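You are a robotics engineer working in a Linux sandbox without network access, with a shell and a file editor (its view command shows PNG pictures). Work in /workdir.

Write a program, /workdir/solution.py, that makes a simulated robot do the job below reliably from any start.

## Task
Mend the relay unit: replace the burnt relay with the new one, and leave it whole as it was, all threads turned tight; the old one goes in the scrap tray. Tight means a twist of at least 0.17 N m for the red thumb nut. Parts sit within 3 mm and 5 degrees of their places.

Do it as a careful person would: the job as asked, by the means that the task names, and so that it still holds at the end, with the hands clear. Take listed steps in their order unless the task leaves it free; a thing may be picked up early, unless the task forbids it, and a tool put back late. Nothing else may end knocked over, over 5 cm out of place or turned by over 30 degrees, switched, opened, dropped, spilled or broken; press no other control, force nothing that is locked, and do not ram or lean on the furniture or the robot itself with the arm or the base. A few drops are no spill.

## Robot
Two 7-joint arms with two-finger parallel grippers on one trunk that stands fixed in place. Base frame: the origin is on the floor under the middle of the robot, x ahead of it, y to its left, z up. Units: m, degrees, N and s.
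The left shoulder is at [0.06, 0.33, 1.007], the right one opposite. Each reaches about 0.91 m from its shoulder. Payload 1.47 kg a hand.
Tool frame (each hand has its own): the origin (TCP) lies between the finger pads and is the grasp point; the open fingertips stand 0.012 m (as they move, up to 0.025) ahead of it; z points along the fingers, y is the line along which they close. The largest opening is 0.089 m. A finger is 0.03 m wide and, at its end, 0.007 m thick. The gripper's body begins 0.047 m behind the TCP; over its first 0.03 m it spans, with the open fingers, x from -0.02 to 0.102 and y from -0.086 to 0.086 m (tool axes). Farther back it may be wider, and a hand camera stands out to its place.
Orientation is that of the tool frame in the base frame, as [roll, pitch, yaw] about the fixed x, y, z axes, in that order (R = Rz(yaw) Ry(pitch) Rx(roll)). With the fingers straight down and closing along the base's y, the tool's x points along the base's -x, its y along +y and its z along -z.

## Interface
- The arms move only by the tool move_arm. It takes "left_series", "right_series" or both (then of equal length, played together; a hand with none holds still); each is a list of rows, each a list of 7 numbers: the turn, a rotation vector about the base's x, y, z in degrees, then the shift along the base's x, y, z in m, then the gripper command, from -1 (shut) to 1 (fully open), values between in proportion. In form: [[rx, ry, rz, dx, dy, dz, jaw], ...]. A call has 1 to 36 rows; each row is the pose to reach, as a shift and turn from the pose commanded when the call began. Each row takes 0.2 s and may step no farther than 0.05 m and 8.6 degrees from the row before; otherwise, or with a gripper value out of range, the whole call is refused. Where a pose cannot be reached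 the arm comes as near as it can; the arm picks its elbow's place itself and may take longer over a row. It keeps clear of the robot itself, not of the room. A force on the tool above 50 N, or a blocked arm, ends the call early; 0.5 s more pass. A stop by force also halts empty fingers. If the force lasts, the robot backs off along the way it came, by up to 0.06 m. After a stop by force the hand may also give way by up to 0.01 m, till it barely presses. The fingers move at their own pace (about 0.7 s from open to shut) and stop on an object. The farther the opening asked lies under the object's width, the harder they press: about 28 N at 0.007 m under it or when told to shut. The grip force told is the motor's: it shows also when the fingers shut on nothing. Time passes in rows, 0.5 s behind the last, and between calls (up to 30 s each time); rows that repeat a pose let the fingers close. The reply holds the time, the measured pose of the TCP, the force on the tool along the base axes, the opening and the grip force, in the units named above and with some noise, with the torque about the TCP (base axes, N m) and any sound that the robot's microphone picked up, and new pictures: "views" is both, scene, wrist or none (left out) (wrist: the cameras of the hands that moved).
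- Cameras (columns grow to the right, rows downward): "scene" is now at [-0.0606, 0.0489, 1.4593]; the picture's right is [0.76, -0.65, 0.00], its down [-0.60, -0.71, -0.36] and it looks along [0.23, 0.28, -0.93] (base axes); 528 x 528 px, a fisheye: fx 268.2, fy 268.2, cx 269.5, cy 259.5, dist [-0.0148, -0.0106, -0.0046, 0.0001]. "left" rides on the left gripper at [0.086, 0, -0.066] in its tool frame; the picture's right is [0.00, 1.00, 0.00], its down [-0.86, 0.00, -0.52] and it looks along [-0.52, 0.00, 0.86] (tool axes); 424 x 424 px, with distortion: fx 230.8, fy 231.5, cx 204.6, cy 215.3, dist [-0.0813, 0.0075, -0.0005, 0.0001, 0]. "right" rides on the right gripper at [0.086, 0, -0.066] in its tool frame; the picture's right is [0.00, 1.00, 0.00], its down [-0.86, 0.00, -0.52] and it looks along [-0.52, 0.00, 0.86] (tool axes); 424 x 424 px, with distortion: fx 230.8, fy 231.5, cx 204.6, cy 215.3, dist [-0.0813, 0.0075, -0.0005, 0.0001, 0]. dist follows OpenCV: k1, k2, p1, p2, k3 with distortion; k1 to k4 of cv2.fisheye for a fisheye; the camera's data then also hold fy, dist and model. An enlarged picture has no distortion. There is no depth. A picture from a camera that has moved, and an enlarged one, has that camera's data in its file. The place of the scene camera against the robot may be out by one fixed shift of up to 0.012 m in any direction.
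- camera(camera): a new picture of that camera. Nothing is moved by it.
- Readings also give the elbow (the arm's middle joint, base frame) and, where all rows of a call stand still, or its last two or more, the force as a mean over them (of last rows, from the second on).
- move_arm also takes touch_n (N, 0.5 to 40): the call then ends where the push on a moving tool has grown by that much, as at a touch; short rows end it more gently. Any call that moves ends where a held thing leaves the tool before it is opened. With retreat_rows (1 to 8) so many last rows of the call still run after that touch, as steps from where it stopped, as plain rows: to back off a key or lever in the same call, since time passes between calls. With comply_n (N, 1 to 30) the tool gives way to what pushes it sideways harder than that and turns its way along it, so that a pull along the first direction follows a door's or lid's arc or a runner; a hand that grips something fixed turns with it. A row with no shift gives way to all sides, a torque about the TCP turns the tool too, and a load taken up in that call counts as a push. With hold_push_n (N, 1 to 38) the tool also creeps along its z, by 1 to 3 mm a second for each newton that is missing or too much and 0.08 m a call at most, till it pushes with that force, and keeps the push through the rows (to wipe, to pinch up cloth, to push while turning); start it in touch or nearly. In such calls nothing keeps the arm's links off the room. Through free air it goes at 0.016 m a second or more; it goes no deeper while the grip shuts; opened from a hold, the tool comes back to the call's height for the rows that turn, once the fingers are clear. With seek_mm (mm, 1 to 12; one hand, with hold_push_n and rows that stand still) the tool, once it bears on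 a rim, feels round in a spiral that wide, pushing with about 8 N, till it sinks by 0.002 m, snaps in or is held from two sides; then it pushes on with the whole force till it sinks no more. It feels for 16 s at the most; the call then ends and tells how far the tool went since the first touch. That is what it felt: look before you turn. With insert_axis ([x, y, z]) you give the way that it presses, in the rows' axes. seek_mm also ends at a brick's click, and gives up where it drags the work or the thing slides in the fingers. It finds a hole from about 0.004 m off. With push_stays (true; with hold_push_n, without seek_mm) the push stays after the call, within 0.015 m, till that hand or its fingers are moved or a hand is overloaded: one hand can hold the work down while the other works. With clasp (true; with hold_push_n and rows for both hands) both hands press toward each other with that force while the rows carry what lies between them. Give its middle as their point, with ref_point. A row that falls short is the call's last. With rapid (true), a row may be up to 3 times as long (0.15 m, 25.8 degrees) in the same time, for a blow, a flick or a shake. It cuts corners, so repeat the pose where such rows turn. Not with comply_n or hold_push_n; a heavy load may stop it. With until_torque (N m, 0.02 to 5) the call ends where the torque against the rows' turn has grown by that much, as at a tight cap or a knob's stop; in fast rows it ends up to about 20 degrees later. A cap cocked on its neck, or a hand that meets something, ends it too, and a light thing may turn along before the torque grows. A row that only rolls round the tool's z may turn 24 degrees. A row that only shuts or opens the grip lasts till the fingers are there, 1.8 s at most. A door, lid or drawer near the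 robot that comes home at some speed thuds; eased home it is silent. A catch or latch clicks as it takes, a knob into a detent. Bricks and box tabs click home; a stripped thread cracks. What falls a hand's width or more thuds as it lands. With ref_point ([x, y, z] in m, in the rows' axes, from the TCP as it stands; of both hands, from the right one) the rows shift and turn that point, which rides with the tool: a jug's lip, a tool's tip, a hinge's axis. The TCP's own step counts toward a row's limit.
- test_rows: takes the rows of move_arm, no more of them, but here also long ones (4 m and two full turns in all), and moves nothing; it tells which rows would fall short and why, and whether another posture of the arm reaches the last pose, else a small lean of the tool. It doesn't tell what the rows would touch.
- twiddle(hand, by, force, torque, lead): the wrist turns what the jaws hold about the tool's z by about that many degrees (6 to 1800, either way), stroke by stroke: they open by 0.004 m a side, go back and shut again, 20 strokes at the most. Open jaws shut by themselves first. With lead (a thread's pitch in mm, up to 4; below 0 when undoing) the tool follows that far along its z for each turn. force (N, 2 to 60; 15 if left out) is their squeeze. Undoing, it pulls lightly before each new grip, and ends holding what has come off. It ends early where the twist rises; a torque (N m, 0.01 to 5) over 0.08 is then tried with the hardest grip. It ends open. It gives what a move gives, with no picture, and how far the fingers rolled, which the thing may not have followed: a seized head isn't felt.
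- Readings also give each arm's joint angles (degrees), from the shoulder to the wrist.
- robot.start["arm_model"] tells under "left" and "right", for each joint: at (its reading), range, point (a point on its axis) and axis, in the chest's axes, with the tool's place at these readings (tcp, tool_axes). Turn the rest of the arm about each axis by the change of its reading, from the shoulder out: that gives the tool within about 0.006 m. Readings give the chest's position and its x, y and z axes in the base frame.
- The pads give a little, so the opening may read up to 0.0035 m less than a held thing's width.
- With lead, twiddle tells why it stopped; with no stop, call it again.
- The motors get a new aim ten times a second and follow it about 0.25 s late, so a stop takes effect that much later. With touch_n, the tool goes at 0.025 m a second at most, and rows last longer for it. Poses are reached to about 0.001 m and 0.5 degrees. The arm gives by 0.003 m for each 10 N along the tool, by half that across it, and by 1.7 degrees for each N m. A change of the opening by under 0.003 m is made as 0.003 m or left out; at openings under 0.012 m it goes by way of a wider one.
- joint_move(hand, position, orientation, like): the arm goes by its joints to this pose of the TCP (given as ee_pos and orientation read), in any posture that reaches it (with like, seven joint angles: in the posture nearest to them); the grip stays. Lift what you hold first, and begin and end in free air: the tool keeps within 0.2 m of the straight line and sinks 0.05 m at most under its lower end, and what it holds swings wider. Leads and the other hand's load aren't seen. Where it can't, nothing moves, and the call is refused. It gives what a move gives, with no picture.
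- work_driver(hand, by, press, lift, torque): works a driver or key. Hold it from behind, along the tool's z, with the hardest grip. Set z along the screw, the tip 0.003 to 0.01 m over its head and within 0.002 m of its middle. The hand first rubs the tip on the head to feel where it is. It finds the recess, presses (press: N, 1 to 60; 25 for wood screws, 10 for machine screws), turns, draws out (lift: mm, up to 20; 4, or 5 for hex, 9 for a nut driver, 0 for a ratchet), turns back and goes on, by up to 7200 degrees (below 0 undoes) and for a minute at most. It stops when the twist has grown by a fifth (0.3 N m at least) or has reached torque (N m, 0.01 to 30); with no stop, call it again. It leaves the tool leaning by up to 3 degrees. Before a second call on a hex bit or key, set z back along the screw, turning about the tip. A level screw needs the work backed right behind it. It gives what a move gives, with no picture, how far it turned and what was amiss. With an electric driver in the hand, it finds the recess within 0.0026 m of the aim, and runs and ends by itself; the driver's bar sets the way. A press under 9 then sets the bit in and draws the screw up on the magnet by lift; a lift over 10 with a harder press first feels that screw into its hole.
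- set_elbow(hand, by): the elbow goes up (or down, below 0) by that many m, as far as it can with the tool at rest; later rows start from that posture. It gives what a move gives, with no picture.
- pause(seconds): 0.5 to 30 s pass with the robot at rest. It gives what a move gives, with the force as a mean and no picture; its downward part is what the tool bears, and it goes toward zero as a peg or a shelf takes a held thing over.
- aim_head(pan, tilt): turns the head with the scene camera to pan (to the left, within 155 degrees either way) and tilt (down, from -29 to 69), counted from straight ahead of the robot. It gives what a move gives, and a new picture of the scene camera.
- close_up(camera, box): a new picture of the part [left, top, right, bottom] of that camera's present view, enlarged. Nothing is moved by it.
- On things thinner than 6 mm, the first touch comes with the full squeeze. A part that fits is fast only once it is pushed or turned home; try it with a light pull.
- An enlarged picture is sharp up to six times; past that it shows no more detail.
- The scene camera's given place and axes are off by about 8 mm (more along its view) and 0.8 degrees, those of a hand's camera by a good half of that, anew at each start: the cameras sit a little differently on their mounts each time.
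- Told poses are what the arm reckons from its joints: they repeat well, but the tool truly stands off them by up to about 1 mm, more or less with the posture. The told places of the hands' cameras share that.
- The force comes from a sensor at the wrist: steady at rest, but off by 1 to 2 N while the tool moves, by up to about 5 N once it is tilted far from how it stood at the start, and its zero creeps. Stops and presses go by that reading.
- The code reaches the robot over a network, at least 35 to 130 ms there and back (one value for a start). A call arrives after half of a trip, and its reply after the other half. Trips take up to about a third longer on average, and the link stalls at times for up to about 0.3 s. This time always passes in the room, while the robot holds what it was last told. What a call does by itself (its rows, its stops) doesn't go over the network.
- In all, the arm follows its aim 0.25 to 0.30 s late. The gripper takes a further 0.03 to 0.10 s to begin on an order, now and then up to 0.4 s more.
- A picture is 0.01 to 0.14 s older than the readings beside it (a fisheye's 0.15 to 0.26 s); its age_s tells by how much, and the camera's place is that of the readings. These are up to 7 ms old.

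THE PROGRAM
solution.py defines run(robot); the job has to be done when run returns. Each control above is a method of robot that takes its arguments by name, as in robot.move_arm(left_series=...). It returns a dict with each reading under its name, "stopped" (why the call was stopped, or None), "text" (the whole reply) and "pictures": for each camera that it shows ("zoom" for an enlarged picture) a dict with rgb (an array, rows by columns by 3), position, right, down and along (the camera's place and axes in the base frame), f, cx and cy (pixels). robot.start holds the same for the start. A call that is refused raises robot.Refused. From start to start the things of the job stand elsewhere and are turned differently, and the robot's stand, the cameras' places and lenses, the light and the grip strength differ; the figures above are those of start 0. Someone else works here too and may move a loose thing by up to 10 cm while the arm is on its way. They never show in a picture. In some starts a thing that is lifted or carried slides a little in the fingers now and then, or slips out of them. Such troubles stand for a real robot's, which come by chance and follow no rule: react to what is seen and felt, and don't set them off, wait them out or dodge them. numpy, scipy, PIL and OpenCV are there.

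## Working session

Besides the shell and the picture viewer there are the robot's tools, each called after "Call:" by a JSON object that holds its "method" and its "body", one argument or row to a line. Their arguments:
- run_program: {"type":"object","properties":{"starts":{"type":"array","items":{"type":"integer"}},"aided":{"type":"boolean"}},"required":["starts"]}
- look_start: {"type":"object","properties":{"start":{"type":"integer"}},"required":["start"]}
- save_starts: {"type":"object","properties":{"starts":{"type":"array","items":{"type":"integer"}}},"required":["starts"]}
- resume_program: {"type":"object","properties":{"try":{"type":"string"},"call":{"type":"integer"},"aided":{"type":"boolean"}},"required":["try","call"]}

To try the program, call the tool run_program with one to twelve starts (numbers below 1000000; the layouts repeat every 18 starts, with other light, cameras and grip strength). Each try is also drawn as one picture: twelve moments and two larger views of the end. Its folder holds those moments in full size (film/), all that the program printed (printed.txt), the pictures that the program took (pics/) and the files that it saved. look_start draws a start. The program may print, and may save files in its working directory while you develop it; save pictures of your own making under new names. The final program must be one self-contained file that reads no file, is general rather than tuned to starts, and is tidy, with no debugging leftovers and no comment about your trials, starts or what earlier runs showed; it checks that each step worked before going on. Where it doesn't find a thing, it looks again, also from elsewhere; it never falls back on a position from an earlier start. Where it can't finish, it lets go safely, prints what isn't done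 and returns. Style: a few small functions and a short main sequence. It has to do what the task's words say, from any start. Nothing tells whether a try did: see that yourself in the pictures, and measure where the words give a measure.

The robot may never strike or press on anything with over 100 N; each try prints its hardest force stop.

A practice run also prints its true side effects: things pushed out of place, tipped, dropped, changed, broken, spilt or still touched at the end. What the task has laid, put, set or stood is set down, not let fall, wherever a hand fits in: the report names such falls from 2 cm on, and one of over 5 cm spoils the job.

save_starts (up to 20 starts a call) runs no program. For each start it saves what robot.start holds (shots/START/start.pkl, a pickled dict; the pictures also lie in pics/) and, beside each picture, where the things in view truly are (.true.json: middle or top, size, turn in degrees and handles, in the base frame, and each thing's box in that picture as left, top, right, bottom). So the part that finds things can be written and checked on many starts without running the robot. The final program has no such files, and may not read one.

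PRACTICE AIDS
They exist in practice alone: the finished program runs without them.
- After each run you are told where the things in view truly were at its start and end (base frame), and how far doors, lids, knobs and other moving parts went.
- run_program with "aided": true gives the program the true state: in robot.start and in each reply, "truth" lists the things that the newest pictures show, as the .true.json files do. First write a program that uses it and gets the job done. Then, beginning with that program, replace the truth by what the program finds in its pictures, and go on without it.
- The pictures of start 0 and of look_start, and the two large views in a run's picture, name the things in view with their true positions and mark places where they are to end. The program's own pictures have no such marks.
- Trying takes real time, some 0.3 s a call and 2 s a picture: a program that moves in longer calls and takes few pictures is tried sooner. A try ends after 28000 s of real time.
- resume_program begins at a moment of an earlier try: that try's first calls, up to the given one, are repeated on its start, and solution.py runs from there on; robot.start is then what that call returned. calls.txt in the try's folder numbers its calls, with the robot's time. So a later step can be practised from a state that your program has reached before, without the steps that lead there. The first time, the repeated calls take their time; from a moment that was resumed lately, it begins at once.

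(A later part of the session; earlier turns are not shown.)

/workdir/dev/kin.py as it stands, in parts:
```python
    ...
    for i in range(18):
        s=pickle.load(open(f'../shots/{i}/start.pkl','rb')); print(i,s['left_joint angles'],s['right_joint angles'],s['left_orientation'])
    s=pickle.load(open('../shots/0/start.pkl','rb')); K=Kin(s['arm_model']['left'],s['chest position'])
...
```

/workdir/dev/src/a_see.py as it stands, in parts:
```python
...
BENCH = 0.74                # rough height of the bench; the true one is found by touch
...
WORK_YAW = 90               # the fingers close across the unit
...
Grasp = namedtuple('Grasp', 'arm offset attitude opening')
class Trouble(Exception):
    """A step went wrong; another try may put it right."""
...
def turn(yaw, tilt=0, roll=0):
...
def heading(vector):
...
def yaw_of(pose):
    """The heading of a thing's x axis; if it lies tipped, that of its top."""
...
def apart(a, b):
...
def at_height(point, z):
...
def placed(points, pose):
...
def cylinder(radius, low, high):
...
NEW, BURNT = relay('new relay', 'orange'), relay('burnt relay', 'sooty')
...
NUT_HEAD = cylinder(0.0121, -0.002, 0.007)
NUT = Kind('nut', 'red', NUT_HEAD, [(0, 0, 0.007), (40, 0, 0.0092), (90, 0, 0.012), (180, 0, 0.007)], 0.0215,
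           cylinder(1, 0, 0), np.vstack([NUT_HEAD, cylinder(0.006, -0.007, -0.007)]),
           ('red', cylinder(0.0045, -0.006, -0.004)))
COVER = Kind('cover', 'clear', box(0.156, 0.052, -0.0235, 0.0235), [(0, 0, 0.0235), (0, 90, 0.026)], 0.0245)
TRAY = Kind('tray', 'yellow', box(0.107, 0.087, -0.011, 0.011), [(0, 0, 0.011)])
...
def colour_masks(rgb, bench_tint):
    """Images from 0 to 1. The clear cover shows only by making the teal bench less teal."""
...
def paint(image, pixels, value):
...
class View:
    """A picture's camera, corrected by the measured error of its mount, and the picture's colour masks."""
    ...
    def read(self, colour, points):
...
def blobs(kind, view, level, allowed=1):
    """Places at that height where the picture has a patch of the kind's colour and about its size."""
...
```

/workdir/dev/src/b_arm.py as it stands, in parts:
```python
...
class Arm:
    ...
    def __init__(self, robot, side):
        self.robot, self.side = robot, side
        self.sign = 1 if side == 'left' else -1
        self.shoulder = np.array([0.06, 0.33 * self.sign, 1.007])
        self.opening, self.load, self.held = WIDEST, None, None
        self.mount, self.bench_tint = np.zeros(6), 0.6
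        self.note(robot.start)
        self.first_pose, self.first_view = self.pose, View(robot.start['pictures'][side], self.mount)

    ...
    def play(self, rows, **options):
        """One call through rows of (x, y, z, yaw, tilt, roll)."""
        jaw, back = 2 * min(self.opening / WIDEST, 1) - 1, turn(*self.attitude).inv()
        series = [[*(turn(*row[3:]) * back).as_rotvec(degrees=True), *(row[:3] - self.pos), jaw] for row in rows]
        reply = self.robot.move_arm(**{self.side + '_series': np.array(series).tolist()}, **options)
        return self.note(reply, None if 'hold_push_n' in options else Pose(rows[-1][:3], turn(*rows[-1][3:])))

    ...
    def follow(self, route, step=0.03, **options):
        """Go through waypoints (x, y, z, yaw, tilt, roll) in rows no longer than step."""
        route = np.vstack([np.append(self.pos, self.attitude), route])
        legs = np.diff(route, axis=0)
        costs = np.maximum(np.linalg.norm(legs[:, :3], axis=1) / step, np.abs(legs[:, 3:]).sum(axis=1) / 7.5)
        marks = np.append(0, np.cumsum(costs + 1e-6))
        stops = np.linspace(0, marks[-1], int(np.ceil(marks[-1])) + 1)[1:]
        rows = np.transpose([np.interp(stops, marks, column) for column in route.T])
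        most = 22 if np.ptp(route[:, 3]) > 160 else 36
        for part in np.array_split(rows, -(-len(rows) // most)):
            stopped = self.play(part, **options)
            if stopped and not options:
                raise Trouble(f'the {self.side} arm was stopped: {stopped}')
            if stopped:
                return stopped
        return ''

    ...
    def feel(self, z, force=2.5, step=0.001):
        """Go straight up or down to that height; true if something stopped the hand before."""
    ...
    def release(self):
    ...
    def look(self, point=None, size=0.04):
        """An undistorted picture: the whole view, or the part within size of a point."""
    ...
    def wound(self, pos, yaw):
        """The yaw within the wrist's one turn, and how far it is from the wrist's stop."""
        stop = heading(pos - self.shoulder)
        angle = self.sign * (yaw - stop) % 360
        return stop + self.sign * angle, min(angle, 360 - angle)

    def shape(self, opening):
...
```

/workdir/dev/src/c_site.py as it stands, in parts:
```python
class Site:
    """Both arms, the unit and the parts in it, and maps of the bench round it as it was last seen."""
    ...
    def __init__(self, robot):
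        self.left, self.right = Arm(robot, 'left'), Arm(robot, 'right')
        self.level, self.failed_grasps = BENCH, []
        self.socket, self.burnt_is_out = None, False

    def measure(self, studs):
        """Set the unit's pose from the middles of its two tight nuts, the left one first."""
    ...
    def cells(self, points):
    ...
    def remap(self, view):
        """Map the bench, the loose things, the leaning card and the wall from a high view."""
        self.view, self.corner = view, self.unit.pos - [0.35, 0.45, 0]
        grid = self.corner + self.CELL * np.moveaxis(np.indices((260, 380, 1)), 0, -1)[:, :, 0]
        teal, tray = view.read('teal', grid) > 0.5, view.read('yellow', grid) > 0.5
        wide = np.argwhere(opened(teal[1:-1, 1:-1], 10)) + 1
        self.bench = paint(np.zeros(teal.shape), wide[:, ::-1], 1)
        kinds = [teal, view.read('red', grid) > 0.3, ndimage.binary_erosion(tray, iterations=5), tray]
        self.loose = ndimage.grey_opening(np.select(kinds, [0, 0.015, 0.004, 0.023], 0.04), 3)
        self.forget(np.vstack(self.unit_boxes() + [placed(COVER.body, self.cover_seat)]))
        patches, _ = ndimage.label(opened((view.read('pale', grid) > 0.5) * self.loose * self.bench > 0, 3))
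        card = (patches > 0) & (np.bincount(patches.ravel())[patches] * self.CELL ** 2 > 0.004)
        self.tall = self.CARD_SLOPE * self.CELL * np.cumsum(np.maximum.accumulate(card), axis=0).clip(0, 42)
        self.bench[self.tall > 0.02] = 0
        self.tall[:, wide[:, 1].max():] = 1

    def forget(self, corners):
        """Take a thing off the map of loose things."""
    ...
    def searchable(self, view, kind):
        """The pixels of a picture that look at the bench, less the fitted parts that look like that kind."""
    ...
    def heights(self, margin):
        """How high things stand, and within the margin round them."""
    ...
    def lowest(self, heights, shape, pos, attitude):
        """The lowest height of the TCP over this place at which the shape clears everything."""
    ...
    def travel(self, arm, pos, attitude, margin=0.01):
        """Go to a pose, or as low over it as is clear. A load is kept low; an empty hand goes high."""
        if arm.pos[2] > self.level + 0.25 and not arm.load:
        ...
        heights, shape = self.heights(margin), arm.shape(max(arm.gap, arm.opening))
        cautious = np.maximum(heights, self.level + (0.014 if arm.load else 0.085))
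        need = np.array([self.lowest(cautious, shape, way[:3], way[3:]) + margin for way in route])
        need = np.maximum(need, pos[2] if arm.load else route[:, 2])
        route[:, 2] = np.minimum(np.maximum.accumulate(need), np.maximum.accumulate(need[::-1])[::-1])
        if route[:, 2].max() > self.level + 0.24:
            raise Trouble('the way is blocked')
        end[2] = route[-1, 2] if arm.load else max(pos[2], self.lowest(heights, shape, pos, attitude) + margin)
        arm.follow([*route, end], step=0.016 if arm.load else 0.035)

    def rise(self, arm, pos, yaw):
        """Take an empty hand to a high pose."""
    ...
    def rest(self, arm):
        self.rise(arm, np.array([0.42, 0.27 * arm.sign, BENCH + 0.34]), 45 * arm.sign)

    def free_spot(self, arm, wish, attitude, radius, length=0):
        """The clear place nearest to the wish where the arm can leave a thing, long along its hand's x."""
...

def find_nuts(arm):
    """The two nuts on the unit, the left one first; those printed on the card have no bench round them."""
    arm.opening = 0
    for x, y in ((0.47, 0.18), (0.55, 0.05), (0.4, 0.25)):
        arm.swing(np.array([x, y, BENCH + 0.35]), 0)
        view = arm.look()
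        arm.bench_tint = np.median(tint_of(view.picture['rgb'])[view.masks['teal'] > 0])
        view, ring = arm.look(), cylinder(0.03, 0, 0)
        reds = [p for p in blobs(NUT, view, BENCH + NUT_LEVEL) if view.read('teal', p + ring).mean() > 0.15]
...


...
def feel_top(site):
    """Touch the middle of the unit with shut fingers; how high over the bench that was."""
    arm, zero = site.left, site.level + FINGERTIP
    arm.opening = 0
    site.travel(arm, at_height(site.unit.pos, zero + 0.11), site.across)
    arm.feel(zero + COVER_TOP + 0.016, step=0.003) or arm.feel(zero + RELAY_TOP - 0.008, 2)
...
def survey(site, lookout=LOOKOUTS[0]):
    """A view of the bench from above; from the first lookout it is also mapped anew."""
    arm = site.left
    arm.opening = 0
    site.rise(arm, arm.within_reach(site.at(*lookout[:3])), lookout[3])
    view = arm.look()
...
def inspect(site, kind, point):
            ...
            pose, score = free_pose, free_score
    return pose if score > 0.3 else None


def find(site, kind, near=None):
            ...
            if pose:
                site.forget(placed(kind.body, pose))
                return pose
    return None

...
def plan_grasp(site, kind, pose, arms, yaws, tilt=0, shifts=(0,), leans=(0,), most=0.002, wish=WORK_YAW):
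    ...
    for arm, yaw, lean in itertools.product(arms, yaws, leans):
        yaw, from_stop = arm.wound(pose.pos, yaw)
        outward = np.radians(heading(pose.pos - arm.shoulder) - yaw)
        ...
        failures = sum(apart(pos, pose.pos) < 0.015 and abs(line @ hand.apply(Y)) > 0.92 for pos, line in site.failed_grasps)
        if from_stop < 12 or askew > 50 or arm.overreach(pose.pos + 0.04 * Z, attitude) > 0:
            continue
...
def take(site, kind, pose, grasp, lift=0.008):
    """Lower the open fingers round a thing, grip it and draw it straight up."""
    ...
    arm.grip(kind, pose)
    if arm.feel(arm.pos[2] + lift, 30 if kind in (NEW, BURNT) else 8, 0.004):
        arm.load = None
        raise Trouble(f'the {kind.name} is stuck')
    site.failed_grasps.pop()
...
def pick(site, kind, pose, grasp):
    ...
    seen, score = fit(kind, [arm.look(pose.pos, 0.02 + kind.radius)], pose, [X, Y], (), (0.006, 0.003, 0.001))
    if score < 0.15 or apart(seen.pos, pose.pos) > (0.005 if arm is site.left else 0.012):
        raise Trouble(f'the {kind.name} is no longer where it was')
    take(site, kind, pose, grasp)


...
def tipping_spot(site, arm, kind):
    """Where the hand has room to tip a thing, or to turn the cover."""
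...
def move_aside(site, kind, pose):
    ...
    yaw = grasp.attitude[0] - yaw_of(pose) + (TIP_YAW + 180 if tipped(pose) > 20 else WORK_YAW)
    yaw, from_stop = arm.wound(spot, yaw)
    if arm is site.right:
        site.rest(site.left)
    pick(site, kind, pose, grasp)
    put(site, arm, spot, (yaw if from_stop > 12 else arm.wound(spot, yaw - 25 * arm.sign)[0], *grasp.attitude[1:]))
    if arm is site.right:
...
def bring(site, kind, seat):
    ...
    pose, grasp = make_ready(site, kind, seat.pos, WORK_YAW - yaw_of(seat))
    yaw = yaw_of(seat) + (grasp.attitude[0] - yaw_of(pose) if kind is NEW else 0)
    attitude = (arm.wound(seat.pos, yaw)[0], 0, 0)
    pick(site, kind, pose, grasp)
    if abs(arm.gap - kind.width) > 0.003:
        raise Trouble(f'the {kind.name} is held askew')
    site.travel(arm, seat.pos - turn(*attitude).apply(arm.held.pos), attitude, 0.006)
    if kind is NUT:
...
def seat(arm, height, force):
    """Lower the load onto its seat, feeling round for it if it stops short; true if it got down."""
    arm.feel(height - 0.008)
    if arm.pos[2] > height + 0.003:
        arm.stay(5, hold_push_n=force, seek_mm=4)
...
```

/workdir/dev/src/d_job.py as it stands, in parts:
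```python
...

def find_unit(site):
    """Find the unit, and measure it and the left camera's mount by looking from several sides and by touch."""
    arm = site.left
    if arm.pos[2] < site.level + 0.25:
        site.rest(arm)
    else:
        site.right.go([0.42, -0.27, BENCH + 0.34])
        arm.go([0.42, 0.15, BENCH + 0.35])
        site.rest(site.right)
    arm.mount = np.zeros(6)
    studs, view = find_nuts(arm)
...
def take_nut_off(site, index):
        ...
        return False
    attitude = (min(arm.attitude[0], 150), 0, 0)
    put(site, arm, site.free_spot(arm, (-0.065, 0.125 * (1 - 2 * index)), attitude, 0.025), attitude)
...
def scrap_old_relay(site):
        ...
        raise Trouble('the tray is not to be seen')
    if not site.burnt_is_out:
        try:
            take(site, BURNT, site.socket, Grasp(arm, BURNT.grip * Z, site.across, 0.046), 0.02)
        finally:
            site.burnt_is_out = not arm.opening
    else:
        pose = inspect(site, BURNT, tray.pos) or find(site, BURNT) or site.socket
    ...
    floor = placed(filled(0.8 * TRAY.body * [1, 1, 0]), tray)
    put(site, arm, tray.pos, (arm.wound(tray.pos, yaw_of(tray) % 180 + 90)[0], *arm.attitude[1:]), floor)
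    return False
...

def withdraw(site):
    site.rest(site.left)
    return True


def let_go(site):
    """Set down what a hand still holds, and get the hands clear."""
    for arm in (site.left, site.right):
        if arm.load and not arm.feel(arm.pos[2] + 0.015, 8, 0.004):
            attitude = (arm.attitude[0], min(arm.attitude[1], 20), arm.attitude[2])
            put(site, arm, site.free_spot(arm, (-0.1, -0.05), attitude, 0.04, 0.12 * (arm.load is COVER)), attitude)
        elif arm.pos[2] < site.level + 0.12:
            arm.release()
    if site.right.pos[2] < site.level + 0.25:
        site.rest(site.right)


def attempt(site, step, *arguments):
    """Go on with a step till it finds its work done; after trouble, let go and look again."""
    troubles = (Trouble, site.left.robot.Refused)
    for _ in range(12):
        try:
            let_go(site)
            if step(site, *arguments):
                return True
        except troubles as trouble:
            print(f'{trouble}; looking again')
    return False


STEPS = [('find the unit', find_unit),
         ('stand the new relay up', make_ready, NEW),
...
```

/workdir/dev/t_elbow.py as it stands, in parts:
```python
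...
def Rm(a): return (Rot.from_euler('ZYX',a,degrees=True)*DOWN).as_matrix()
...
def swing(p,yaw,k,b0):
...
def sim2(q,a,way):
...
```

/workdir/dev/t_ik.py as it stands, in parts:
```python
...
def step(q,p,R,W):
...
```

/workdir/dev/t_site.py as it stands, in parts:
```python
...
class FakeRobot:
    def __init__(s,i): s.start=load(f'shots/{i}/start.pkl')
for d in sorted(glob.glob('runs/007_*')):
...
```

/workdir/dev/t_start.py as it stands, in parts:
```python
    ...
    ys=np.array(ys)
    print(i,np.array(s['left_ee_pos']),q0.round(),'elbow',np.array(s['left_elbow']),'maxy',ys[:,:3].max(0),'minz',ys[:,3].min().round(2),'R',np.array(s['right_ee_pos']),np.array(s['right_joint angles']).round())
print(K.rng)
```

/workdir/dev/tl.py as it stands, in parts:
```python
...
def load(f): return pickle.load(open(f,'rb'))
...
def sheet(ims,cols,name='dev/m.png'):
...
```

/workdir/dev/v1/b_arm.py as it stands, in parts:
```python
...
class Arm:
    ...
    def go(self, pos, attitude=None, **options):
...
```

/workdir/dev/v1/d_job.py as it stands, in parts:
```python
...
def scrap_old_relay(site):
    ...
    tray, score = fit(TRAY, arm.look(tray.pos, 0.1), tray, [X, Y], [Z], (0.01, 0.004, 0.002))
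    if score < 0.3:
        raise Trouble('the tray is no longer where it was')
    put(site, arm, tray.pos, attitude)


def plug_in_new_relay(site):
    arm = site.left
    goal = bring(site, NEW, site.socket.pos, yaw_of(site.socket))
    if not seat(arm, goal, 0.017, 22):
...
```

```bash
cd /workdir && python3 - <<'E'
def sub(p,*pairs):
    s=open(p).read()
    for a,b in pairs:
        assert s.count(a)==1,(p,a,s.count(a))
        s=s.replace(a,b)
    open(p,'w').write(s)
sub('dev/src/a_see.py',
 ("""           cylinder(1, 0, 0), np.vstack([NUT_HEAD""","""           [turn(yaw).apply(X) for yaw in range(0, 180, 5)], np.vstack([NUT_HEAD"""),
 ("[(0, 0, 0.0235), (0, 90, 0.026)], 0.0245)","[(0, 0, 0.0235)], 0.0245)"))
sub('dev/src/b_arm.py',
 ("np.zeros(6), 0.6\n","np.zeros(6), 0.68\n"),
 ('''in rows no longer than step."""''','''in rows no longer than step; a repeated one is a short halt."""'''),
 ("marks = np.append(0, np.cumsum(costs + 1e-6))","marks = np.append(0, np.cumsum(np.where(costs > 0, costs, 1)))"),
 ('''        """The yaw within the wrist's one turn, and how far it is from the wrist's stop."""
        stop = heading(pos - self.shoulder)
        angle = self.sign * (yaw - stop) % 360
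        return stop + self.sign * angle, min(angle, 360 - angle)
''','''        """The nearest yaw that the wrist can take at that place, within its one turn."""
        stop = heading(pos - self.shoulder)
        return stop + self.sign * np.clip(self.sign * (yaw - stop) % 360, 14, 346)
'''))
sub('dev/src/c_site.py',
 ("""        self.level, self.failed_grasps = BENCH, []
        self.socket, self.burnt_is_out = None, False
""","""        self.level, self.socket = BENCH, None
        self.gripped, self.failed_grasps = set(), []
"""),
 ("0.004, 0.023], 0.04), 3)","0.004, 0.023], 0.045), 3)"),
 ("""        cautious = np.maximum(heights, self.level + (0.014 if arm.load else 0.085))
        need = np.array([self.lowest(cautious, shape, way[:3], way[3:]) + margin for way in route])
        need = np.maximum(need, pos[2] if arm.load else route[:, 2])
""","""        cautious = np.maximum(heights, self.level + (0.014 if arm.load or len(route) == 2 else 0.085))
        need = [self.lowest(cautious, shape, way[:3], way[3:]) + margin for way in route]
        need = np.maximum(ndimage.maximum_filter1d(need, 3), pos[2] if arm.load else route[:, 2])
"""),
 ("self.level + 0.24:","self.level + 0.33:"),
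 ("arm.follow([*route, end], step","arm.follow([route[0], *route, route[-1], end], step"),
 ("view, ring = arm.look(), cylinder(0.03, 0, 0)","view.masks, ring = colour_masks(view.picture['rgb'], arm.bench_tint), cylinder(0.03, 0, 0)"),
 ("at_height(site.unit.pos, zero + 0.11)","at_height((site.socket or site.unit).pos, zero + 0.11)"),
 ('''"""Touch the middle of the unit with shut fingers; how high over the bench that was."""''','''"""Touch the unit with shut fingers, over the socket once that is known; how high over the bench that was."""'''),
 ("""    return pose if score > 0.3 else None
""","""    if score < 0.3:
        return None
    if kind is not TRAY:
        site.forget(placed(kind.body, pose))
    if kind is COVER:
        site.cover = pose
    return pose
"""),
 ("""                site.forget(placed(kind.body, pose))
                return pose
""","""                return pose
"""),
 ("yaw, from_stop = arm.wound(pose.pos, yaw)","yaw = arm.wound(pose.pos, yaw)"),
 ("if from_stop < 12 or askew > 50","if askew > 50"),
 ("""    if arm.feel(arm.pos[2] + lift, 30 if kind in (NEW, BURNT) else 8, 0.004):
        arm.load = None
""","""    site.gripped.add(kind)
    if arm.feel(arm.pos[2] + lift, 30 if kind in (NEW, BURNT) else 8, 0.004):
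        arm.feel(goal[2], 10)
        arm.release()
"""),
 ("""    if score < 0.15 or apart(seen.pos, pose.pos) > (0.005 if arm is site.left else 0.012):
        raise Trouble(f'the {kind.name} is no longer where it was')
    take(site, kind, pose, grasp)
""","""    if score < 0.15 or apart(seen.pos, pose.pos) > 0.012:
        raise Trouble(f'the {kind.name} is no longer where it was')
    take(site, kind, seen if arm is site.left and kind is not COVER and score > 0.6 else pose, grasp)
"""),
 ("""    yaw, from_stop = arm.wound(spot, yaw)
""",""),
 ("(yaw if from_stop > 12 else arm.wound(spot, yaw - 25 * arm.sign)[0], *grasp.attitude[1:])","(arm.wound(spot, yaw), *grasp.attitude[1:])"),
 ("""    yaw = yaw_of(seat) + (grasp.attitude[0] - yaw_of(pose) if kind is NEW else 0)
    attitude = (arm.wound(seat.pos, yaw)[0], 0, 0)
""","""    half_turns = round((grasp.attitude[0] - yaw_of(pose)) / 180) if kind is NEW else 0
    attitude = (arm.wound(seat.pos, yaw_of(seat) + 180 * half_turns), 0, 0)
"""),
 ("attitude, 0.006)","attitude)"),
 ("""    arm.feel(height - 0.008)
""","""    arm.feel(height + 0.016, 3, 0.004) or arm.feel(height - 0.008)
"""))
sub('dev/src/d_job.py',
 ("attitude = (min(arm.attitude[0], 150), 0, 0)","attitude = (arm.wound(stud, arm.attitude[0] - 50), 0, 0)"),
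 ("""    if not site.burnt_is_out:
        try:
            take(site, BURNT, site.socket, Grasp(arm, BURNT.grip * Z, site.across, 0.046), 0.02)
        finally:
            site.burnt_is_out = not arm.opening
""","""    if BURNT not in site.gripped:
        take(site, BURNT, site.socket, Grasp(arm, BURNT.grip * Z, site.across, 0.046), 0.02)
"""),
 ("(arm.wound(tray.pos, yaw_of(tray) % 180 + 90)[0], *arm.attitude[1:])","(WORK_YAW, *arm.attitude[1:])"),
 ("""def withdraw(site):
    site.rest(site.left)
    return True


""",""),
 ("""def attempt(site, step, *arguments):
    \"\"\"Go on with a step till it finds its work done; after trouble, let go and look again.\"\"\"
    troubles = (Trouble, site.left.robot.Refused)
    for _ in range(12):
        try:
            let_go(site)
            if step(site, *arguments):
                return True
        except troubles as trouble:
            print(f'{trouble}; looking again')
    return False
""","""def withdraw(site):
    let_go(site)
    site.rest(site.left)
    return True


def attempt(site, step, *arguments):
    \"\"\"Go on with a step till it finds its work done; after trouble, let go and look again.\"\"\"
    troubled = False
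    for _ in range(12):
        try:
            if troubled:
                let_go(site)
            troubled = False
            if step(site, *arguments):
                return True
        except (Trouble, site.left.robot.Refused) as trouble:
            print(f'{trouble}; looking again')
            troubled = True
    return False
"""))
import pickle
for i in range(18):
    s=pickle.load(open(f'shots/{i}/start.pkl','rb')); print(i,s['left_ee_pos'],s['right_ee_pos'],s['left_orientation'][2],s['right_orientation'][2])
E
cat dev/t_site.py
```

```text
0 [0.4632, 0.3486, 1.1141] [0.3874, -0.0556, 1.0615] 180.0 -180.0
1 [0.483, 0.43, 1.064] [0.3859, -0.0665, 1.1049] -180.0 -180.0
2 [0.5187, 0.3937, 1.0561] [0.4505, -0.106, 1.0304] -179.9 -179.9
3 [0.4769, 0.3984, 1.0684] [0.4627, 0.0034, 1.0432] -180.0 -180.0
4 [0.4611, 0.3101, 1.0257] [0.4742, -0.1294, 1.0409] -180.0 179.9
5 [0.4806, 0.2389, 1.0099] [0.4414, -0.1389, 1.0307] -180.0 -180.0
6 [0.4368, 0.3147, 1.0475] [0.4564, -0.077, 1.0215] 179.9 180.0
7 [0.4538, 0.2616, 1.0126] [0.383, -0.082, 1.1145] 180.0 179.9
8 [0.4074, 0.2199, 1.1015] [0.3857, -0.0638, 1.096] -180.0 180.0
9 [0.479, 0.3789, 1.078] [0.4397, -0.1451, 1.0455] 179.9 -180.0
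10 [0.4345, 0.3102, 1.0494] [0.4473, -0.1183, 1.0322] 180.0 180.0
11 [0.4095, 0.3437, 1.0426] [0.4622, -0.0311, 1.0139] -179.8 179.9
12 [0.434, 0.3612, 1.0518] [0.3855, -0.0688, 1.0828] 179.8 179.9
13 [0.3912, 0.2461, 1.0508] [0.3809, -0.0918, 1.1054] 180.0 179.8
14 [0.4544, 0.4014, 1.0244] [0.4605, -0.0458, 1.1154] -180.0 -180.0
15 [0.4245, 0.5038, 1.1145] [0.4631, -0.0105, 1.0398] 179.9 179.9
16 [0.4696, 0.4353, 1.0856] [0.4629, -0.0086, 1.0857] 179.9 180.0
17 [0.4275, 0.3024, 1.0207] [0.38, -0.0943, 1.0844] -180.0 -180.0
from tl import *
M=load('dev/mounts.pkl'); ims=[]
class FakeRobot:
    def __init__(s,i): s.start=load(f'shots/{i}/start.pkl')
for d in sorted(glob.glob('runs/007_*')):
    i=int(d.split('start')[1]); rb=FakeRobot(i); L,R=Arm(rb,'left'),Arm(rb,'right'); bt=btint(d)
    D=load(d+'/001_first.pkl'); view=View(D['pic'],np.zeros(6),colour_masks(D['pic']['rgb'],0.6))
    L.jaws=lambda *a:0; L.go=lambda *a:0; L.look=lambda:view
    studs,_=find_nuts(L)
    T={t['name']:t for t in load(d+'/002_survey.pkl')['truth'] if t.get('tilt',0)>45 or t['name']!='relay'}
    site=Site(L,R,studs); U=np.array(T['clear relay cover']['centre']); e=(site.unit.pos-U)[:2]
    site.measure([at_height(U+s*0.067*Y,0.814) for s in (1,-1)])
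    D=load(d+'/002_survey.pkl'); view=View(D['pic'],M[d],colour_masks(D['pic']['rgb'],L.bench_tint)); t0=time.time(); site.remap(view); t1=time.time()-t0
    ob=site.open_bench(view)
    found={K.name:[p[:2].round(3).tolist() for p in blobs(K,view,0.755,ob)] for K in (NEW,TRAY,NUT,BURNT,COVER)}
    t=[t for t in load(d+'/011_lying.pkl')['truth'] if t['name']=='relay' and t['tilt']>45][0]
    pose=Pose(np.array(t['centre'])-0.006*turn(t['yaw']).apply(X),turn(t['yaw']+180,90)); site.forget(placed(NEW.body,pose))
    t0=time.time(); g1=plan_grasp(site,NEW,pose,[L],-25,True); g2=plan_grasp(site,NEW,pose,[L,R]); t2=time.time()-t0
    f=lambda g: g and (g.arm.side,(g.offset*1e3).round(1).tolist(),np.round(g.attitude).tolist(),round(g.opening,3))
    t0=time.time()
    sp=[site.free_spot(L,site.at(-0.15,-0.08),(115,65,0),0.032,0.06),site.free_spot(L,site.at(-0.09,0),(90,0,0),0.048,0.045,0.12)]+[site.free_spot(L,site.at(-0.06,y),(75,0,0),0.03,0.035) for y in (0.13,-0.13)]
    print(i,U[:2],e,round(L.bench_tint,3),{k:v for k,v in found.items() if v},'\n    ',t['yaw'],f(g1),f(g2),[(p-U)[:2].round(2).tolist() for p in sp],np.round([t1,t2,time.time()-t0],1))
    h=site.heights(0)-0.74; im=cv2.applyColorMap(np.uint8(np.clip(np.sqrt(np.maximum(h,0)/0.3),0,1)*255),cv2.COLORMAP_TURBO)[...,::-1].copy()
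    im[site.bench==0]//=2
    for p in sp: cv2.circle(im,tuple(int(c) for c in site.cells(p)),4,(255,255,255),-1)
    cv2.circle(im,tuple(int(c) for c in site.cells(pose.pos)),4,(255,128,0),-1)
    ims.append(im[::-1,::-1])
sheet(ims,4)
```

```bash
cd /workdir && cat > dev/ed.py <<'E'
def sub(p,*pairs):
    p='/workdir/dev/src/'+p if '/' not in p else p
    s=open(p).read()
    for a,b in pairs:
        assert s.count(a)==1,(p,a,s.count(a))
        s=s.replace(a,b)
    open(p,'w').write(s)
E
cd dev && python3 - <<'E'
from ed import sub
sub('d_job.py',
 ("""def find_unit(site):""","""def spread_arms(site):
    \"\"\"Bring the right hand out of the way, and the left one away from the wall.\"\"\"
    site.right.go([0.42, -0.27, BENCH + 0.35])
    site.left.go([0.42, 0.15, BENCH + 0.35])
    site.rest(site.right)
    return True


def find_unit(site):"""),
 ("""    if arm.pos[2] < site.level + 0.25:
        site.rest(arm)
    else:
        site.right.go([0.42, -0.27, BENCH + 0.34])
        arm.go([0.42, 0.15, BENCH + 0.35])
        site.rest(site.right)
""",""),
 ("find_nuts(arm)","find_nuts(site)"),
 ("STEPS = [('find the unit', find_unit),","STEPS = [('make room for the arms', spread_arms),\n         ('find the unit', find_unit),"))
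sub('c_site.py',
 ("def find_nuts(arm):","def find_nuts(site):"),
 ("""    arm.opening = 0
    for x, y in""","""    arm = site.left
    arm.opening = 0
    for x, y in"""),
 ("arm.swing(np.array([x, y, BENCH + 0.35]), 0)","site.rise(arm, np.array([x, y, BENCH + 0.35]), 0)"),
 ("BENCH + 0.34]), 45","BENCH + 0.35]), 45"))
E
cat > t_elbow2.py <<'E'
exec(open('t_elbow.py').read().split('for k,b0 in')[0])
rng=np.random.default_rng(1); out=[]
for n in range(240):
    U=np.array([rng.choice([.55,.6,.65,.7]),rng.choice([.1,.15,.2]),.74]); H=U+[-.05,0,.16]; mode=n%4
    S=U+[-.13,-.17,0]+[rng.uniform(-.05,.03),rng.uniform(-.04,.06),0]
    P=S+[0,.02,0] if mode==0 else U+[rng.uniform(-.21,.1),rng.uniform(-.22,.3),0]
    if np.hypot(*(P-sh)[:2])>0.69: continue
    b=np.degrees(np.arctan2(*(P-sh)[1::-1]))
    if mode==0: y0=rng.uniform(70,160); t0=-25; end=[*S[:2],.79,115,65,0]
    elif mode==1: y0=b+rng.uniform(14,346); t0=0; end=[*S[:2],.79,rng.choice([115,295]),0,0]
    elif mode==2: y0=b+rng.uniform(14,346); t0=0; end=[*U[:2],.85,rng.choice([90,270]),0,0]
    else: P=U+[0,.067,0]; y0=rng.uniform(175,350); t0=0; end=[*(U+[-.065,.125,0])[:2],.78,y0-50,0,0]
    q=swing(H,90,0,0)
    tr=sim2(q,np.r_[H,90,0,0],[[*P[:2],.885,90,0,0],[*P[:2],.86,y0,t0,0],[*P[:2],.77,y0,t0,0],[*P[:2],.80,y0,t0,0],end,[*end[:2],end[2]-.02,*end[3:]],[*end[:2],.87,*end[3:]],[*H,90,0,0]])
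    lim=np.min(np.minimum(tr[:,:7]-K.rng[:,0],K.rng[:,1]-tr[:,:7]),axis=0)
    out.append((tr[:,8].max()-U[1],tr[:,8].max(),tr[:,8].min(),lim.min(),lim.argmin()+1,mode,*(P-U)[:2],*U[:2],y0,end[3]))
out=np.array(out); print(len(out),'max y',out[:,1].max(),'min y',out[:,2].min()); print(out[np.argsort(-out[:,0])[:6]]); print(out[np.argsort(out[:,3])[:10]])
E
python3 t_elbow2.py
```

```text
224 max y 0.6118855855983882 min y 0.049767738617012336
[[     0.512      0.612      0.06  -31471.536      3.         0.        -0.104     -0.182      0.7        0.1       98.367    115.   ]
 [     0.492      0.592      0.094  -7784.146      5.         0.        -0.11      -0.176      0.65       0.1      141.262    115.   ]
 [     0.462      0.562      0.05   -2508.682      4.         0.        -0.145     -0.185      0.7        0.1       92.024    115.   ]
 [     0.441      0.541      0.059  -2338.27       5.         0.        -0.113     -0.139      0.7        0.1      115.98     115.   ]
 [     0.395      0.495      0.169     40.842      4.         0.        -0.13      -0.127      0.6        0.1      159.947    115.   ]
 [     0.393      0.493      0.177     19.682      2.         0.        -0.102     -0.099      0.55       0.1       83.218    115.   ]]
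[[     0.512      0.612      0.06  -31471.536      3.         0.        -0.104     -0.182      0.7        0.1       98.367    115.   ]
 [     0.492      0.592      0.094  -7784.146      5.         0.        -0.11      -0.176      0.65       0.1      141.262    115.   ]
 [     0.462      0.562      0.05   -2508.682      4.         0.        -0.145     -0.185      0.7        0.1       92.024    115.   ]
 [     0.441      0.541      0.059  -2338.27       5.         0.        -0.113     -0.139      0.7        0.1      115.98     115.   ]
 [     0.119      0.269      0.148    -77.415      4.         0.        -0.104     -0.125      0.7        0.15     122.647    115.   ]
 [     0.348      0.548      0.208    -60.388      7.         0.        -0.115     -0.107      0.65       0.2       86.004    115.   ]
 [     0.192      0.392      0.219     -8.979      7.         0.        -0.103     -0.118      0.55       0.2      118.71     115.   ]
 [     0.119      0.319      0.226     -6.486      7.         0.        -0.17      -0.138      0.55       0.2      118.837    115.   ]
 [     0.16       0.36       0.225     -5.416      7.         0.        -0.117     -0.114      0.55       0.2      123.729    115.   ]
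 [     0.202      0.352      0.176     -5.356      5.         0.        -0.157     -0.18       0.55       0.15     136.685    115.   ]]
```

```bash
cd /workdir && cat > dev/t_map.py <<'E'
from tl import *
class FakeRobot:
    def __init__(s,i): s.start=load(f'shots/{i%18}/start.pkl')
def site_for(f):
    D=load(f); a=D['arms']['left']; i=int(f.split('start')[1].split('/')[0])
    site=Site(FakeRobot(i)); site.left.mount=a['mount']; site.left.bench_tint=a['tint']
    U=UNITS[i%18]; site.measure([np.array([U[0],U[1]+s*0.067,0.814]) for s in (1,-1)])
    view=View(D['pic'],a['mount'],colour_masks(D['pic']['rgb'],a['tint']))
    return site,view,D
UNITS=[(.6,.15),(.6,.15),(.6,.1),(.6,.15),(.65,.1),(.55,.1),(.6,.1),(.7,.1),(.6,.1),(.65,.1),(.55,.1),(.65,.2),(.65,.1),(.6,.1),(.6,.15),(.65,.2),(.6,.2),(.55,.1)]
def map_image(site,marks=()):
    h=site.heights(0)-0.74; im=cv2.applyColorMap(np.uint8(np.clip(np.sqrt(np.maximum(h,0)/0.3),0,1)*255),cv2.COLORMAP_TURBO)[...,::-1].copy()
    im[site.bench==0]//=2
    for p in marks: cv2.circle(im,tuple(int(c) for c in site.cells(p)),4,(255,255,255),-1)
    return im
if __name__=='__main__':
    ims=[]
    for f in sys.argv[1:]:
        site,view,D=site_for(f); site.remap(view); site.relays=[site.relays[0],site.relays[2]]; site.cover=None; L=site.left
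        found={K.name:[(p-site.unit.pos)[:2].round(3).tolist() for p in blobs(K,view,0.755,site.searchable(view,K))] for K in (NEW,TRAY,NUT,BURNT,COVER)}
        sp=[tipping_spot(site,L,NEW),site.free_spot(L,(-.09,.01),site.across,0.04,0.12)]+[site.free_spot(L,(-0.065,y),(300,0,0),0.025) for y in (0.125,-0.125)]
        print(f[5:],{k:v for k,v in found.items() if v})
        ims+=[cv2.resize(view.picture['rgb'],(380,380),interpolation=cv2.INTER_AREA)[:260],map_image(site,sp)]
    sheet(ims,4)
E
python3 dev/t_map.py runs/008_start15/0{162,213,309}_lookouts.pkl runs/008_start3/0{024,143,222}_lookouts.pkl $(ls runs/008_start11/*lookouts.pkl | sed -n '8p;11p') $(ls runs/008_start5/*lookouts.pkl | sed -n '5p') $(ls runs/008_start9/*lookouts.pkl | sed -n '7p')
```

```text
008_start15/0162_lookouts.pkl {'new relay': [[-0.116, -0.003]], 'tray': [[0.05, 0.239]], 'nut': [[-0.061, 0.129], [-0.061, -0.131]], 'burnt relay': [[0.062, 0.245]], 'cover': [[-0.189, -0.008]]}
008_start15/0213_lookouts.pkl {'new relay': [[0.022, -0.006]], 'tray': [[0.05, 0.239]], 'nut': [[-0.06, -0.13], [-0.061, 0.129]], 'burnt relay': [[0.004, -0.0], [0.062, 0.245]], 'cover': [[-0.189, -0.007]]}
008_start15/0309_lookouts.pkl {'new relay': [[0.025, -0.007]], 'tray': [[0.051, 0.239]], 'nut': [[-0.044, 0.045]], 'burnt relay': [[0.009, 0.001], [0.062, 0.245]], 'cover': [[0.055, -0.012]]}
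008_start3/0024_lookouts.pkl {'new relay': [[-0.124, 0.01]], 'tray': [[-0.06, 0.227]], 'cover': [[0.055, -0.007]]}
008_start3/0143_lookouts.pkl {'new relay': [[-0.124, -0.083]], 'tray': [[-0.062, 0.226]], 'nut': [[-0.101, 0.131], [-0.05, -0.126]], 'burnt relay': [[-0.054, 0.228]], 'cover': [[-0.147, 0.04]]}
008_start3/0222_lookouts.pkl {'new relay': [[0.022, -0.003]], 'tray': [[-0.061, 0.227]], 'nut': [[-0.1, 0.131], [-0.05, -0.127]], 'burnt relay': [[-0.177, -0.191]], 'cover': [[-0.149, 0.039]]}
008_start11/0161_lookouts.pkl {'new relay': [[-0.105, -0.164]], 'tray': [[-0.043, 0.232]], 'nut': [[-0.061, -0.114], [-0.06, 0.134]], 'burnt relay': [[-0.036, 0.235], [0.013, 0.068]], 'cover': [[-0.08, -0.001]]}
008_start11/0221_lookouts.pkl {'tray': [[-0.043, 0.233]], 'nut': [[-0.061, -0.114], [-0.06, 0.134]], 'burnt relay': [[-0.222, -0.187], [0.012, 0.067]], 'cover': [[-0.065, -0.019]]}
008_start5/0081_lookouts.pkl {'new relay': [[-0.085, -0.217]], 'tray': [[-0.164, -0.007]], 'burnt relay': [[0.019, -0.002]]}
```

View /workdir/dev/m.png

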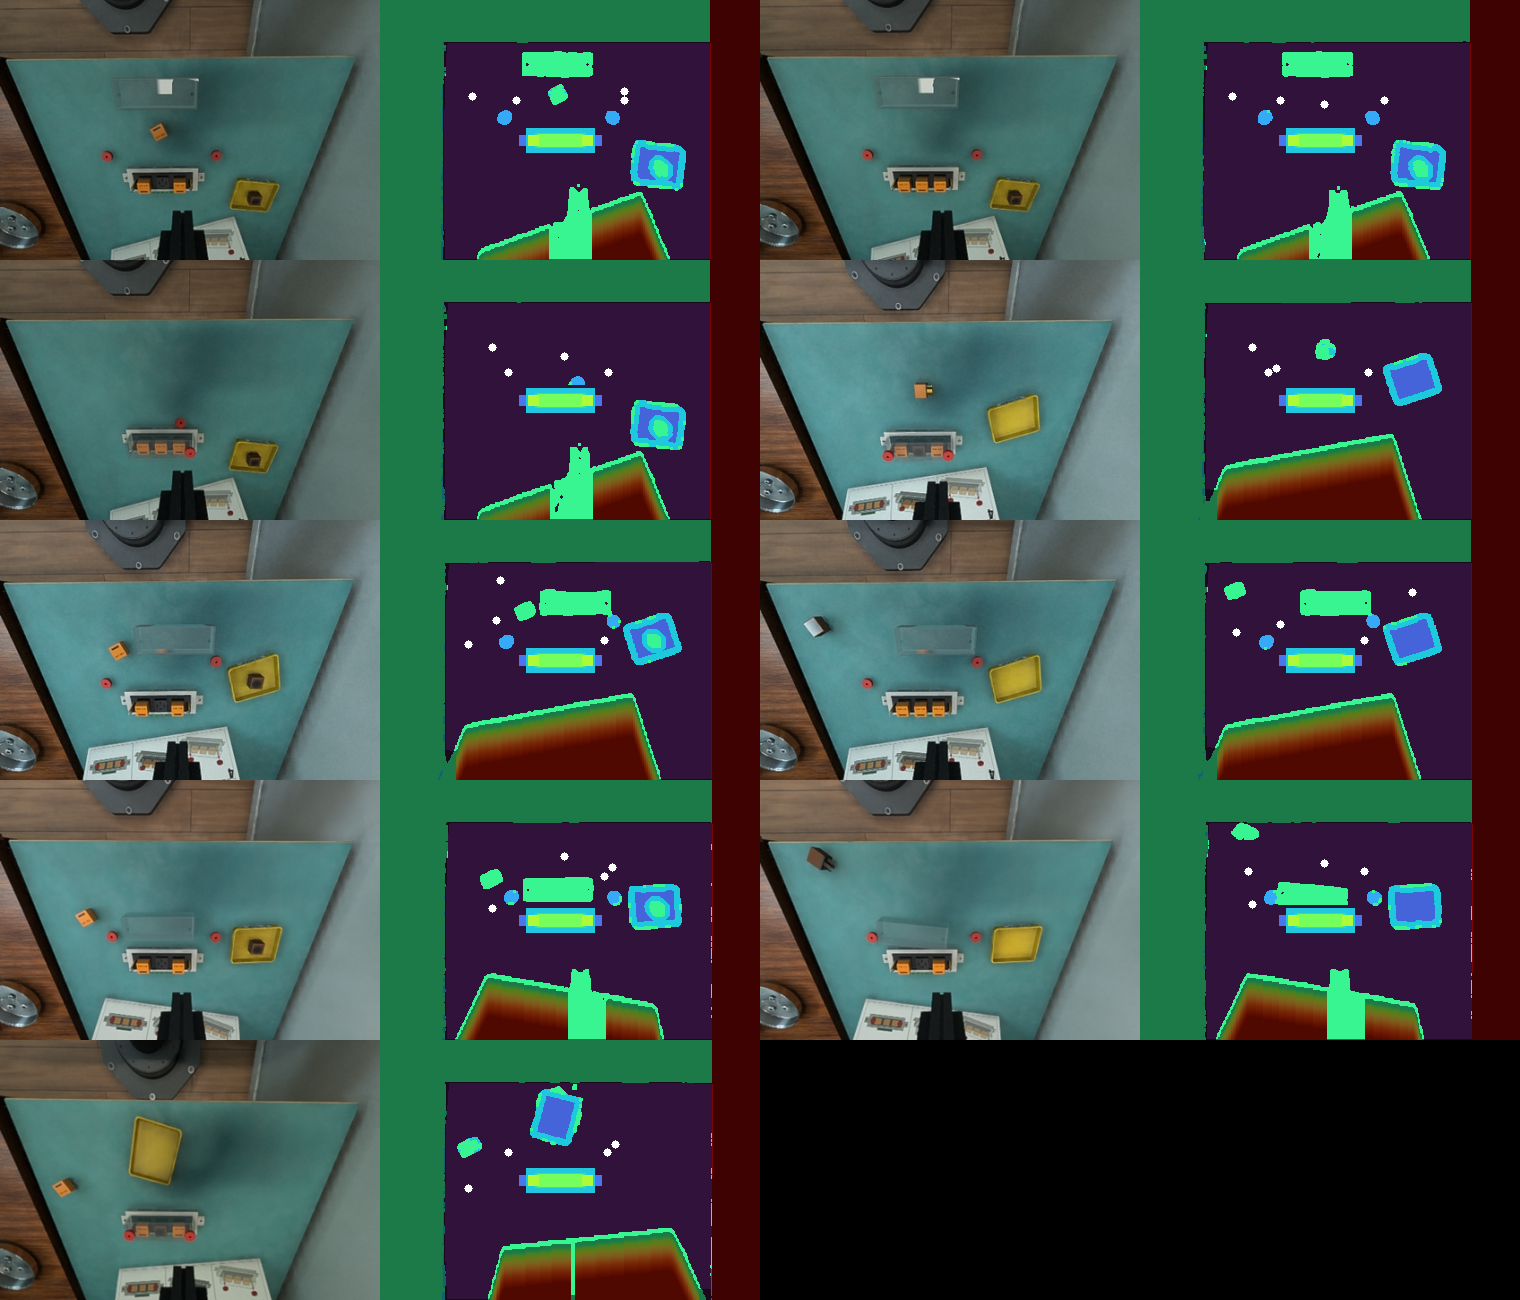

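```bash
cd /workdir/dev && python3 - <<'E'
from ed import sub
sub('c_site.py',
 ("""        card = (patches > 0) & (np.bincount(patches.ravel())[patches] * self.CELL ** 2 > 0.004)
        self.tall = self.CARD_SLOPE * self.CELL * np.cumsum(np.maximum.accumulate(card), axis=0).clip(0, 42)
""","""        card = np.argwhere((patches > 0) & (np.bincount(patches.ravel())[patches] * self.CELL ** 2 > 0.003))
        card = paint(0 * self.bench, card[:, ::-1], 1) if len(card) else 0 * self.bench
        self.tall = self.CARD_SLOPE * self.CELL * np.cumsum(np.maximum.accumulate(card), axis=0).clip(0, 42)
"""))
E
cat > t_tip.py <<'E'
exec(open('t_elbow.py').read().split('for k,b0 in')[0])
import sys
def over(p,a):
    w=p+0.247*Rot.from_euler('ZYX',a,degrees=True).apply([0,0,1])-sh; return np.hypot(np.hypot(*w[:2])-0.076,w[2])-0.635
def sim3(q,a,way):
    tr=[]
    for w in way:
        w=np.array(w,float); n=int(max(np.abs(w-a)[:3].max()/0.03,np.abs(w-a)[3:].max()/6))+2
        for t in np.linspace(0,1,n)[1:]:
            c=a+(w-a)*t; q=step(q,c[:3],Rm(c[3:]),np.ones(7)); tr.append(np.r_[q,K.fk(q)[2][3]])
        a=w
    return np.array(tr)
Us=[(.55,.1),(.6,.1),(.7,.1),(.6,.2),(.65,.2)]
Q={U:swing(np.array([U[0]-.05,U[1],.9]),90,0,0) for U in Us}
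for ty in map(int,sys.argv[1:]):
  for s in [(-.13,-.17),(-.18,-.15),(-.13,-.1),(-.16,-.03),(-.1,-.03),(-.13,.08)]:
    row=[]
    for U in Us:
        H=np.array([U[0]-.05,U[1],.9]); S=np.array([U[0]+s[0],U[1]+s[1],.77]); worst=[-1,999,999]
        o=max(over(S+[0,0,.04],[ty,t,0]) for t in (-25,0,65))
        if o>0: row.append('   --reach--  '); continue
        for y0 in (ty-20,ty+20):
            tr=sim3(Q[U],np.r_[H,90,0,0],[[*S[:2],.885,90,0,0],[*S[:2],.84,y0,-25,0],[*S[:2],.78,y0,-25,0],[*S[:2],.79,ty,65,0],[*S[:2],.87,ty,65,0],[*H,90,0,0]])
            lim=np.minimum(tr[:,:7]-K.rng[:,0],K.rng[:,1]-tr[:,:7]).min()
            worst=[max(worst[0],tr[:,8].max()-U[1]),min(worst[1],lim),min(worst[2],np.abs(tr[:,5]).min())]
        row.append(f'{worst[0]:.2f} {worst[1]:4.0f} {worst[2]:3.0f} ')
    print(ty,s,'|'.join(row),flush=True)
E
(python3 t_tip.py 60 80 100 115 > /tmp/a.txt & python3 t_tip.py 140 165 190 215 > /tmp/b.txt; wait); echo "U: (.55,.1),(.6,.1),(.7,.1),(.6,.2),(.65,.2); elbow-Uy, limit margin, min|j6|"; cat /tmp/a.txt /tmp/b.txt
```

```text
U: (.55,.1),(.6,.1),(.7,.1),(.6,.2),(.65,.2); elbow-Uy, limit margin, min|j6|
60 (-0.13, -0.17) 0.29   45  27 |0.27   49  32 |0.23   48  45 |0.20   41  32 |0.20   46  37 
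60 (-0.18, -0.15) 0.29   36  22 |0.29   42  27 |0.26   51  38 |0.19   33  28 |0.20   39  32 
60 (-0.13, -0.1) 0.28   36  28 |0.28   42  32 |0.26   52  43 |0.20   35  32 |0.21   41  35 
60 (-0.16, -0.03) 0.25   24  27 |0.28   31  30 |0.29   44  37 |0.19   26  27 |0.22   33  28 
60 (-0.1, -0.03) 0.28   32  31 |0.29   39  35 |0.28   50  39 |0.22   34  28 |0.22   40  29 
60 (-0.13, 0.08) 0.27   20  25 |0.30   28  26 |0.32   41  28 |0.23   24  19 |0.25   31  20 
80 (-0.13, -0.17) 0.36   42   4 |0.33   46  12 |0.27 -120  36 |0.26   36  19 |0.24   42  24 
80 (-0.18, -0.15) 0.38   28   1 |0.36   37   6 |0.31   48  21 |0.22   24  18 |0.24   33  21 
80 (-0.13, -0.1) 0.34   26  15 |0.34   35  19 |0.31   48  29 |0.22   29  24 |0.24   37  28 
80 (-0.16, -0.03) 0.25   17  19 |0.29   24  22 |0.33   40  29 |0.19   22  25 |0.22   29  28 
80 (-0.1, -0.03) 0.29   25  22 |0.32   34  26 |0.32   47  35 |0.23   30  29 |0.24   37  33 
80 (-0.13, 0.08) 0.27   17  25 |0.30   24  27 |0.34   39  35 |0.23   23  27 |0.26   30  30 
100 (-0.13, -0.17) 0.37   34   1 |0.36   36   0 |   --reach--  |0.34   31   0 |0.32   38   0 
100 (-0.18, -0.15) 0.39   25   1 |0.39   33   0 |0.36   39   0 |0.36    4   1 |0.34   16   0 
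100 (-0.13, -0.1) 0.43   22   0 |0.42   31   1 |0.37   44   3 |0.27   16  11 |0.31   25  11 
100 (-0.16, -0.03) 0.24    7   9 |0.32   10   8 |0.40   28   9 |0.18   14  17 |0.22   20  19 
100 (-0.1, -0.03) 0.33   11   8 |0.40   19   6 |0.37   40  16 |0.23   22  19 |0.27   29  21 
100 (-0.13, 0.08) 0.25   12  18 |0.29   17  19 |0.36   32  24 |0.22   19  24 |0.25   26  27 
115 (-0.13, -0.17) 0.40   32   1 |0.33   39   1 |   --reach--  |0.33   28   1 |0.32   32   0 
115 (-0.18, -0.15) 0.32   -2   1 |0.39   29   3 |0.35   36   1 |0.36   18   0 |0.35   26   1 
115 (-0.13, -0.1) 0.41   24   4 |0.40   31   0 |0.38   33   0 |0.38   -4   1 |0.37   19   1 
115 (-0.16, -0.03) 0.25   -3   2 |0.47   -3   2 |0.44   29   0 |0.16    8  10 |0.23    9   9 
115 (-0.1, -0.03) 0.47   -4   2 |0.46   23   1 |0.42   38   0 |0.25   10   8 |0.35   16   2 
115 (-0.13, 0.08) 0.24    8  11 |0.28   10  11 |0.41   20  10 |0.20   14  19 |0.24   19  20 
140 (-0.13, -0.17) 0.20   -6   0 |0.35   14   1 |   --reach--  |0.32   17   1 |0.25    7   1 
140 (-0.18, -0.15) 0.18    9   2 |0.21   -9   1 |0.31 -707   1 |0.33    8   0 |0.27    8   0 
140 (-0.13, -0.1) 0.24  -23   3 |0.36   15   2 |   --reach--  |0.30    2   2 |0.30  -10   1 
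140 (-0.16, -0.03) 0.36    2   0 |0.35    9   1 |0.40   31   1 |0.35   -3   1 |0.33  -60   2 
140 (-0.1, -0.03) 0.35   11   2 |0.35    2   1 |0.36   42   1 |0.36 -1120   3 |0.38   25   1 
140 (-0.13, 0.08) 0.26   -1   1 |0.47   -2   1 |0.48   22   0 |0.17    4   5 |0.27   -2   1 
165 (-0.13, -0.17) 0.18   10   1 |0.19    9   1 |   --reach--  |0.10    6   4 |0.09    4   1 
165 (-0.18, -0.15) 0.22  -25   3 |0.17    1   1 |0.52 -1013   3 |0.27  -78   2 |0.09   -2   3 
165 (-0.13, -0.1) 0.18   -3   2 |0.17    7   1 |0.50 -53816   0 |0.10    1   1 |0.13    4   1 
165 (-0.16, -0.03) 0.33 -192   1 |0.19   -6   2 |0.33 -1559   1 |0.17 -170   0 |0.17   -4   1 
165 (-0.1, -0.03) 0.19    3   1 |0.20    6   1 |0.35 -141   2 |0.18   -9   2 |0.33    8   3 
165 (-0.13, 0.08) 0.31 -172   2 |0.28  -29   0 |0.42 -3287   0 |0.15   -5   0 |0.39   -3   1 
190 (-0.13, -0.17) 0.18   14   3 |0.25   43   0 |   --reach--  |0.18  -48   0 |0.09    2   1 
190 (-0.18, -0.15) 0.28   25   0 |0.17    6   0 |0.28   40   0 |0.22 -5452   2 |0.20  -64   0 
190 (-0.13, -0.1) 0.19   19   1 |0.17    4   0 |0.30   38   0 |0.16  -34   0 |0.09   -0   3 
190 (-0.16, -0.03) 0.28  -48   4 |0.36  -32   0 |0.42 -111   0 |0.28  -70   3 |0.21  -22   2 
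190 (-0.1, -0.03) 0.33    2   0 |0.18    5   2 |0.32   39   1 |0.10   -9   3 |0.10    3   0 
190 (-0.13, 0.08) 0.26  -45   2 |0.26 -158   1 |0.43 -556   0 |0.31  -71   2 |0.13    0   1 
215 (-0.13, -0.17) 0.19   37   4 |0.19   45   1 |0.27 -8175   2 |0.11   33   1 |0.17   42   0 
215 (-0.18, -0.15) 0.28   29   7 |0.18   40   2 |0.22   49   0 |0.21   25   1 |0.09    4   2 
215 (-0.13, -0.1) 0.29   29   4 |0.19   40   0 |0.23   45   0 |0.25   15   2 |0.09    1   1 
215 (-0.16, -0.03) 0.27   20   4 |0.21   26   1 |0.25   46   0 |0.20   14   1 |0.13  -12   0 
215 (-0.1, -0.03) 0.35   28   2 |0.20    8   1 |0.26   42   0 |0.27   20   2 |0.17    2   0 
215 (-0.13, 0.08) 0.29   12   0 |0.29   16   1 |0.31   39   0 |0.19  -43   2 |0.12    0   1 
```

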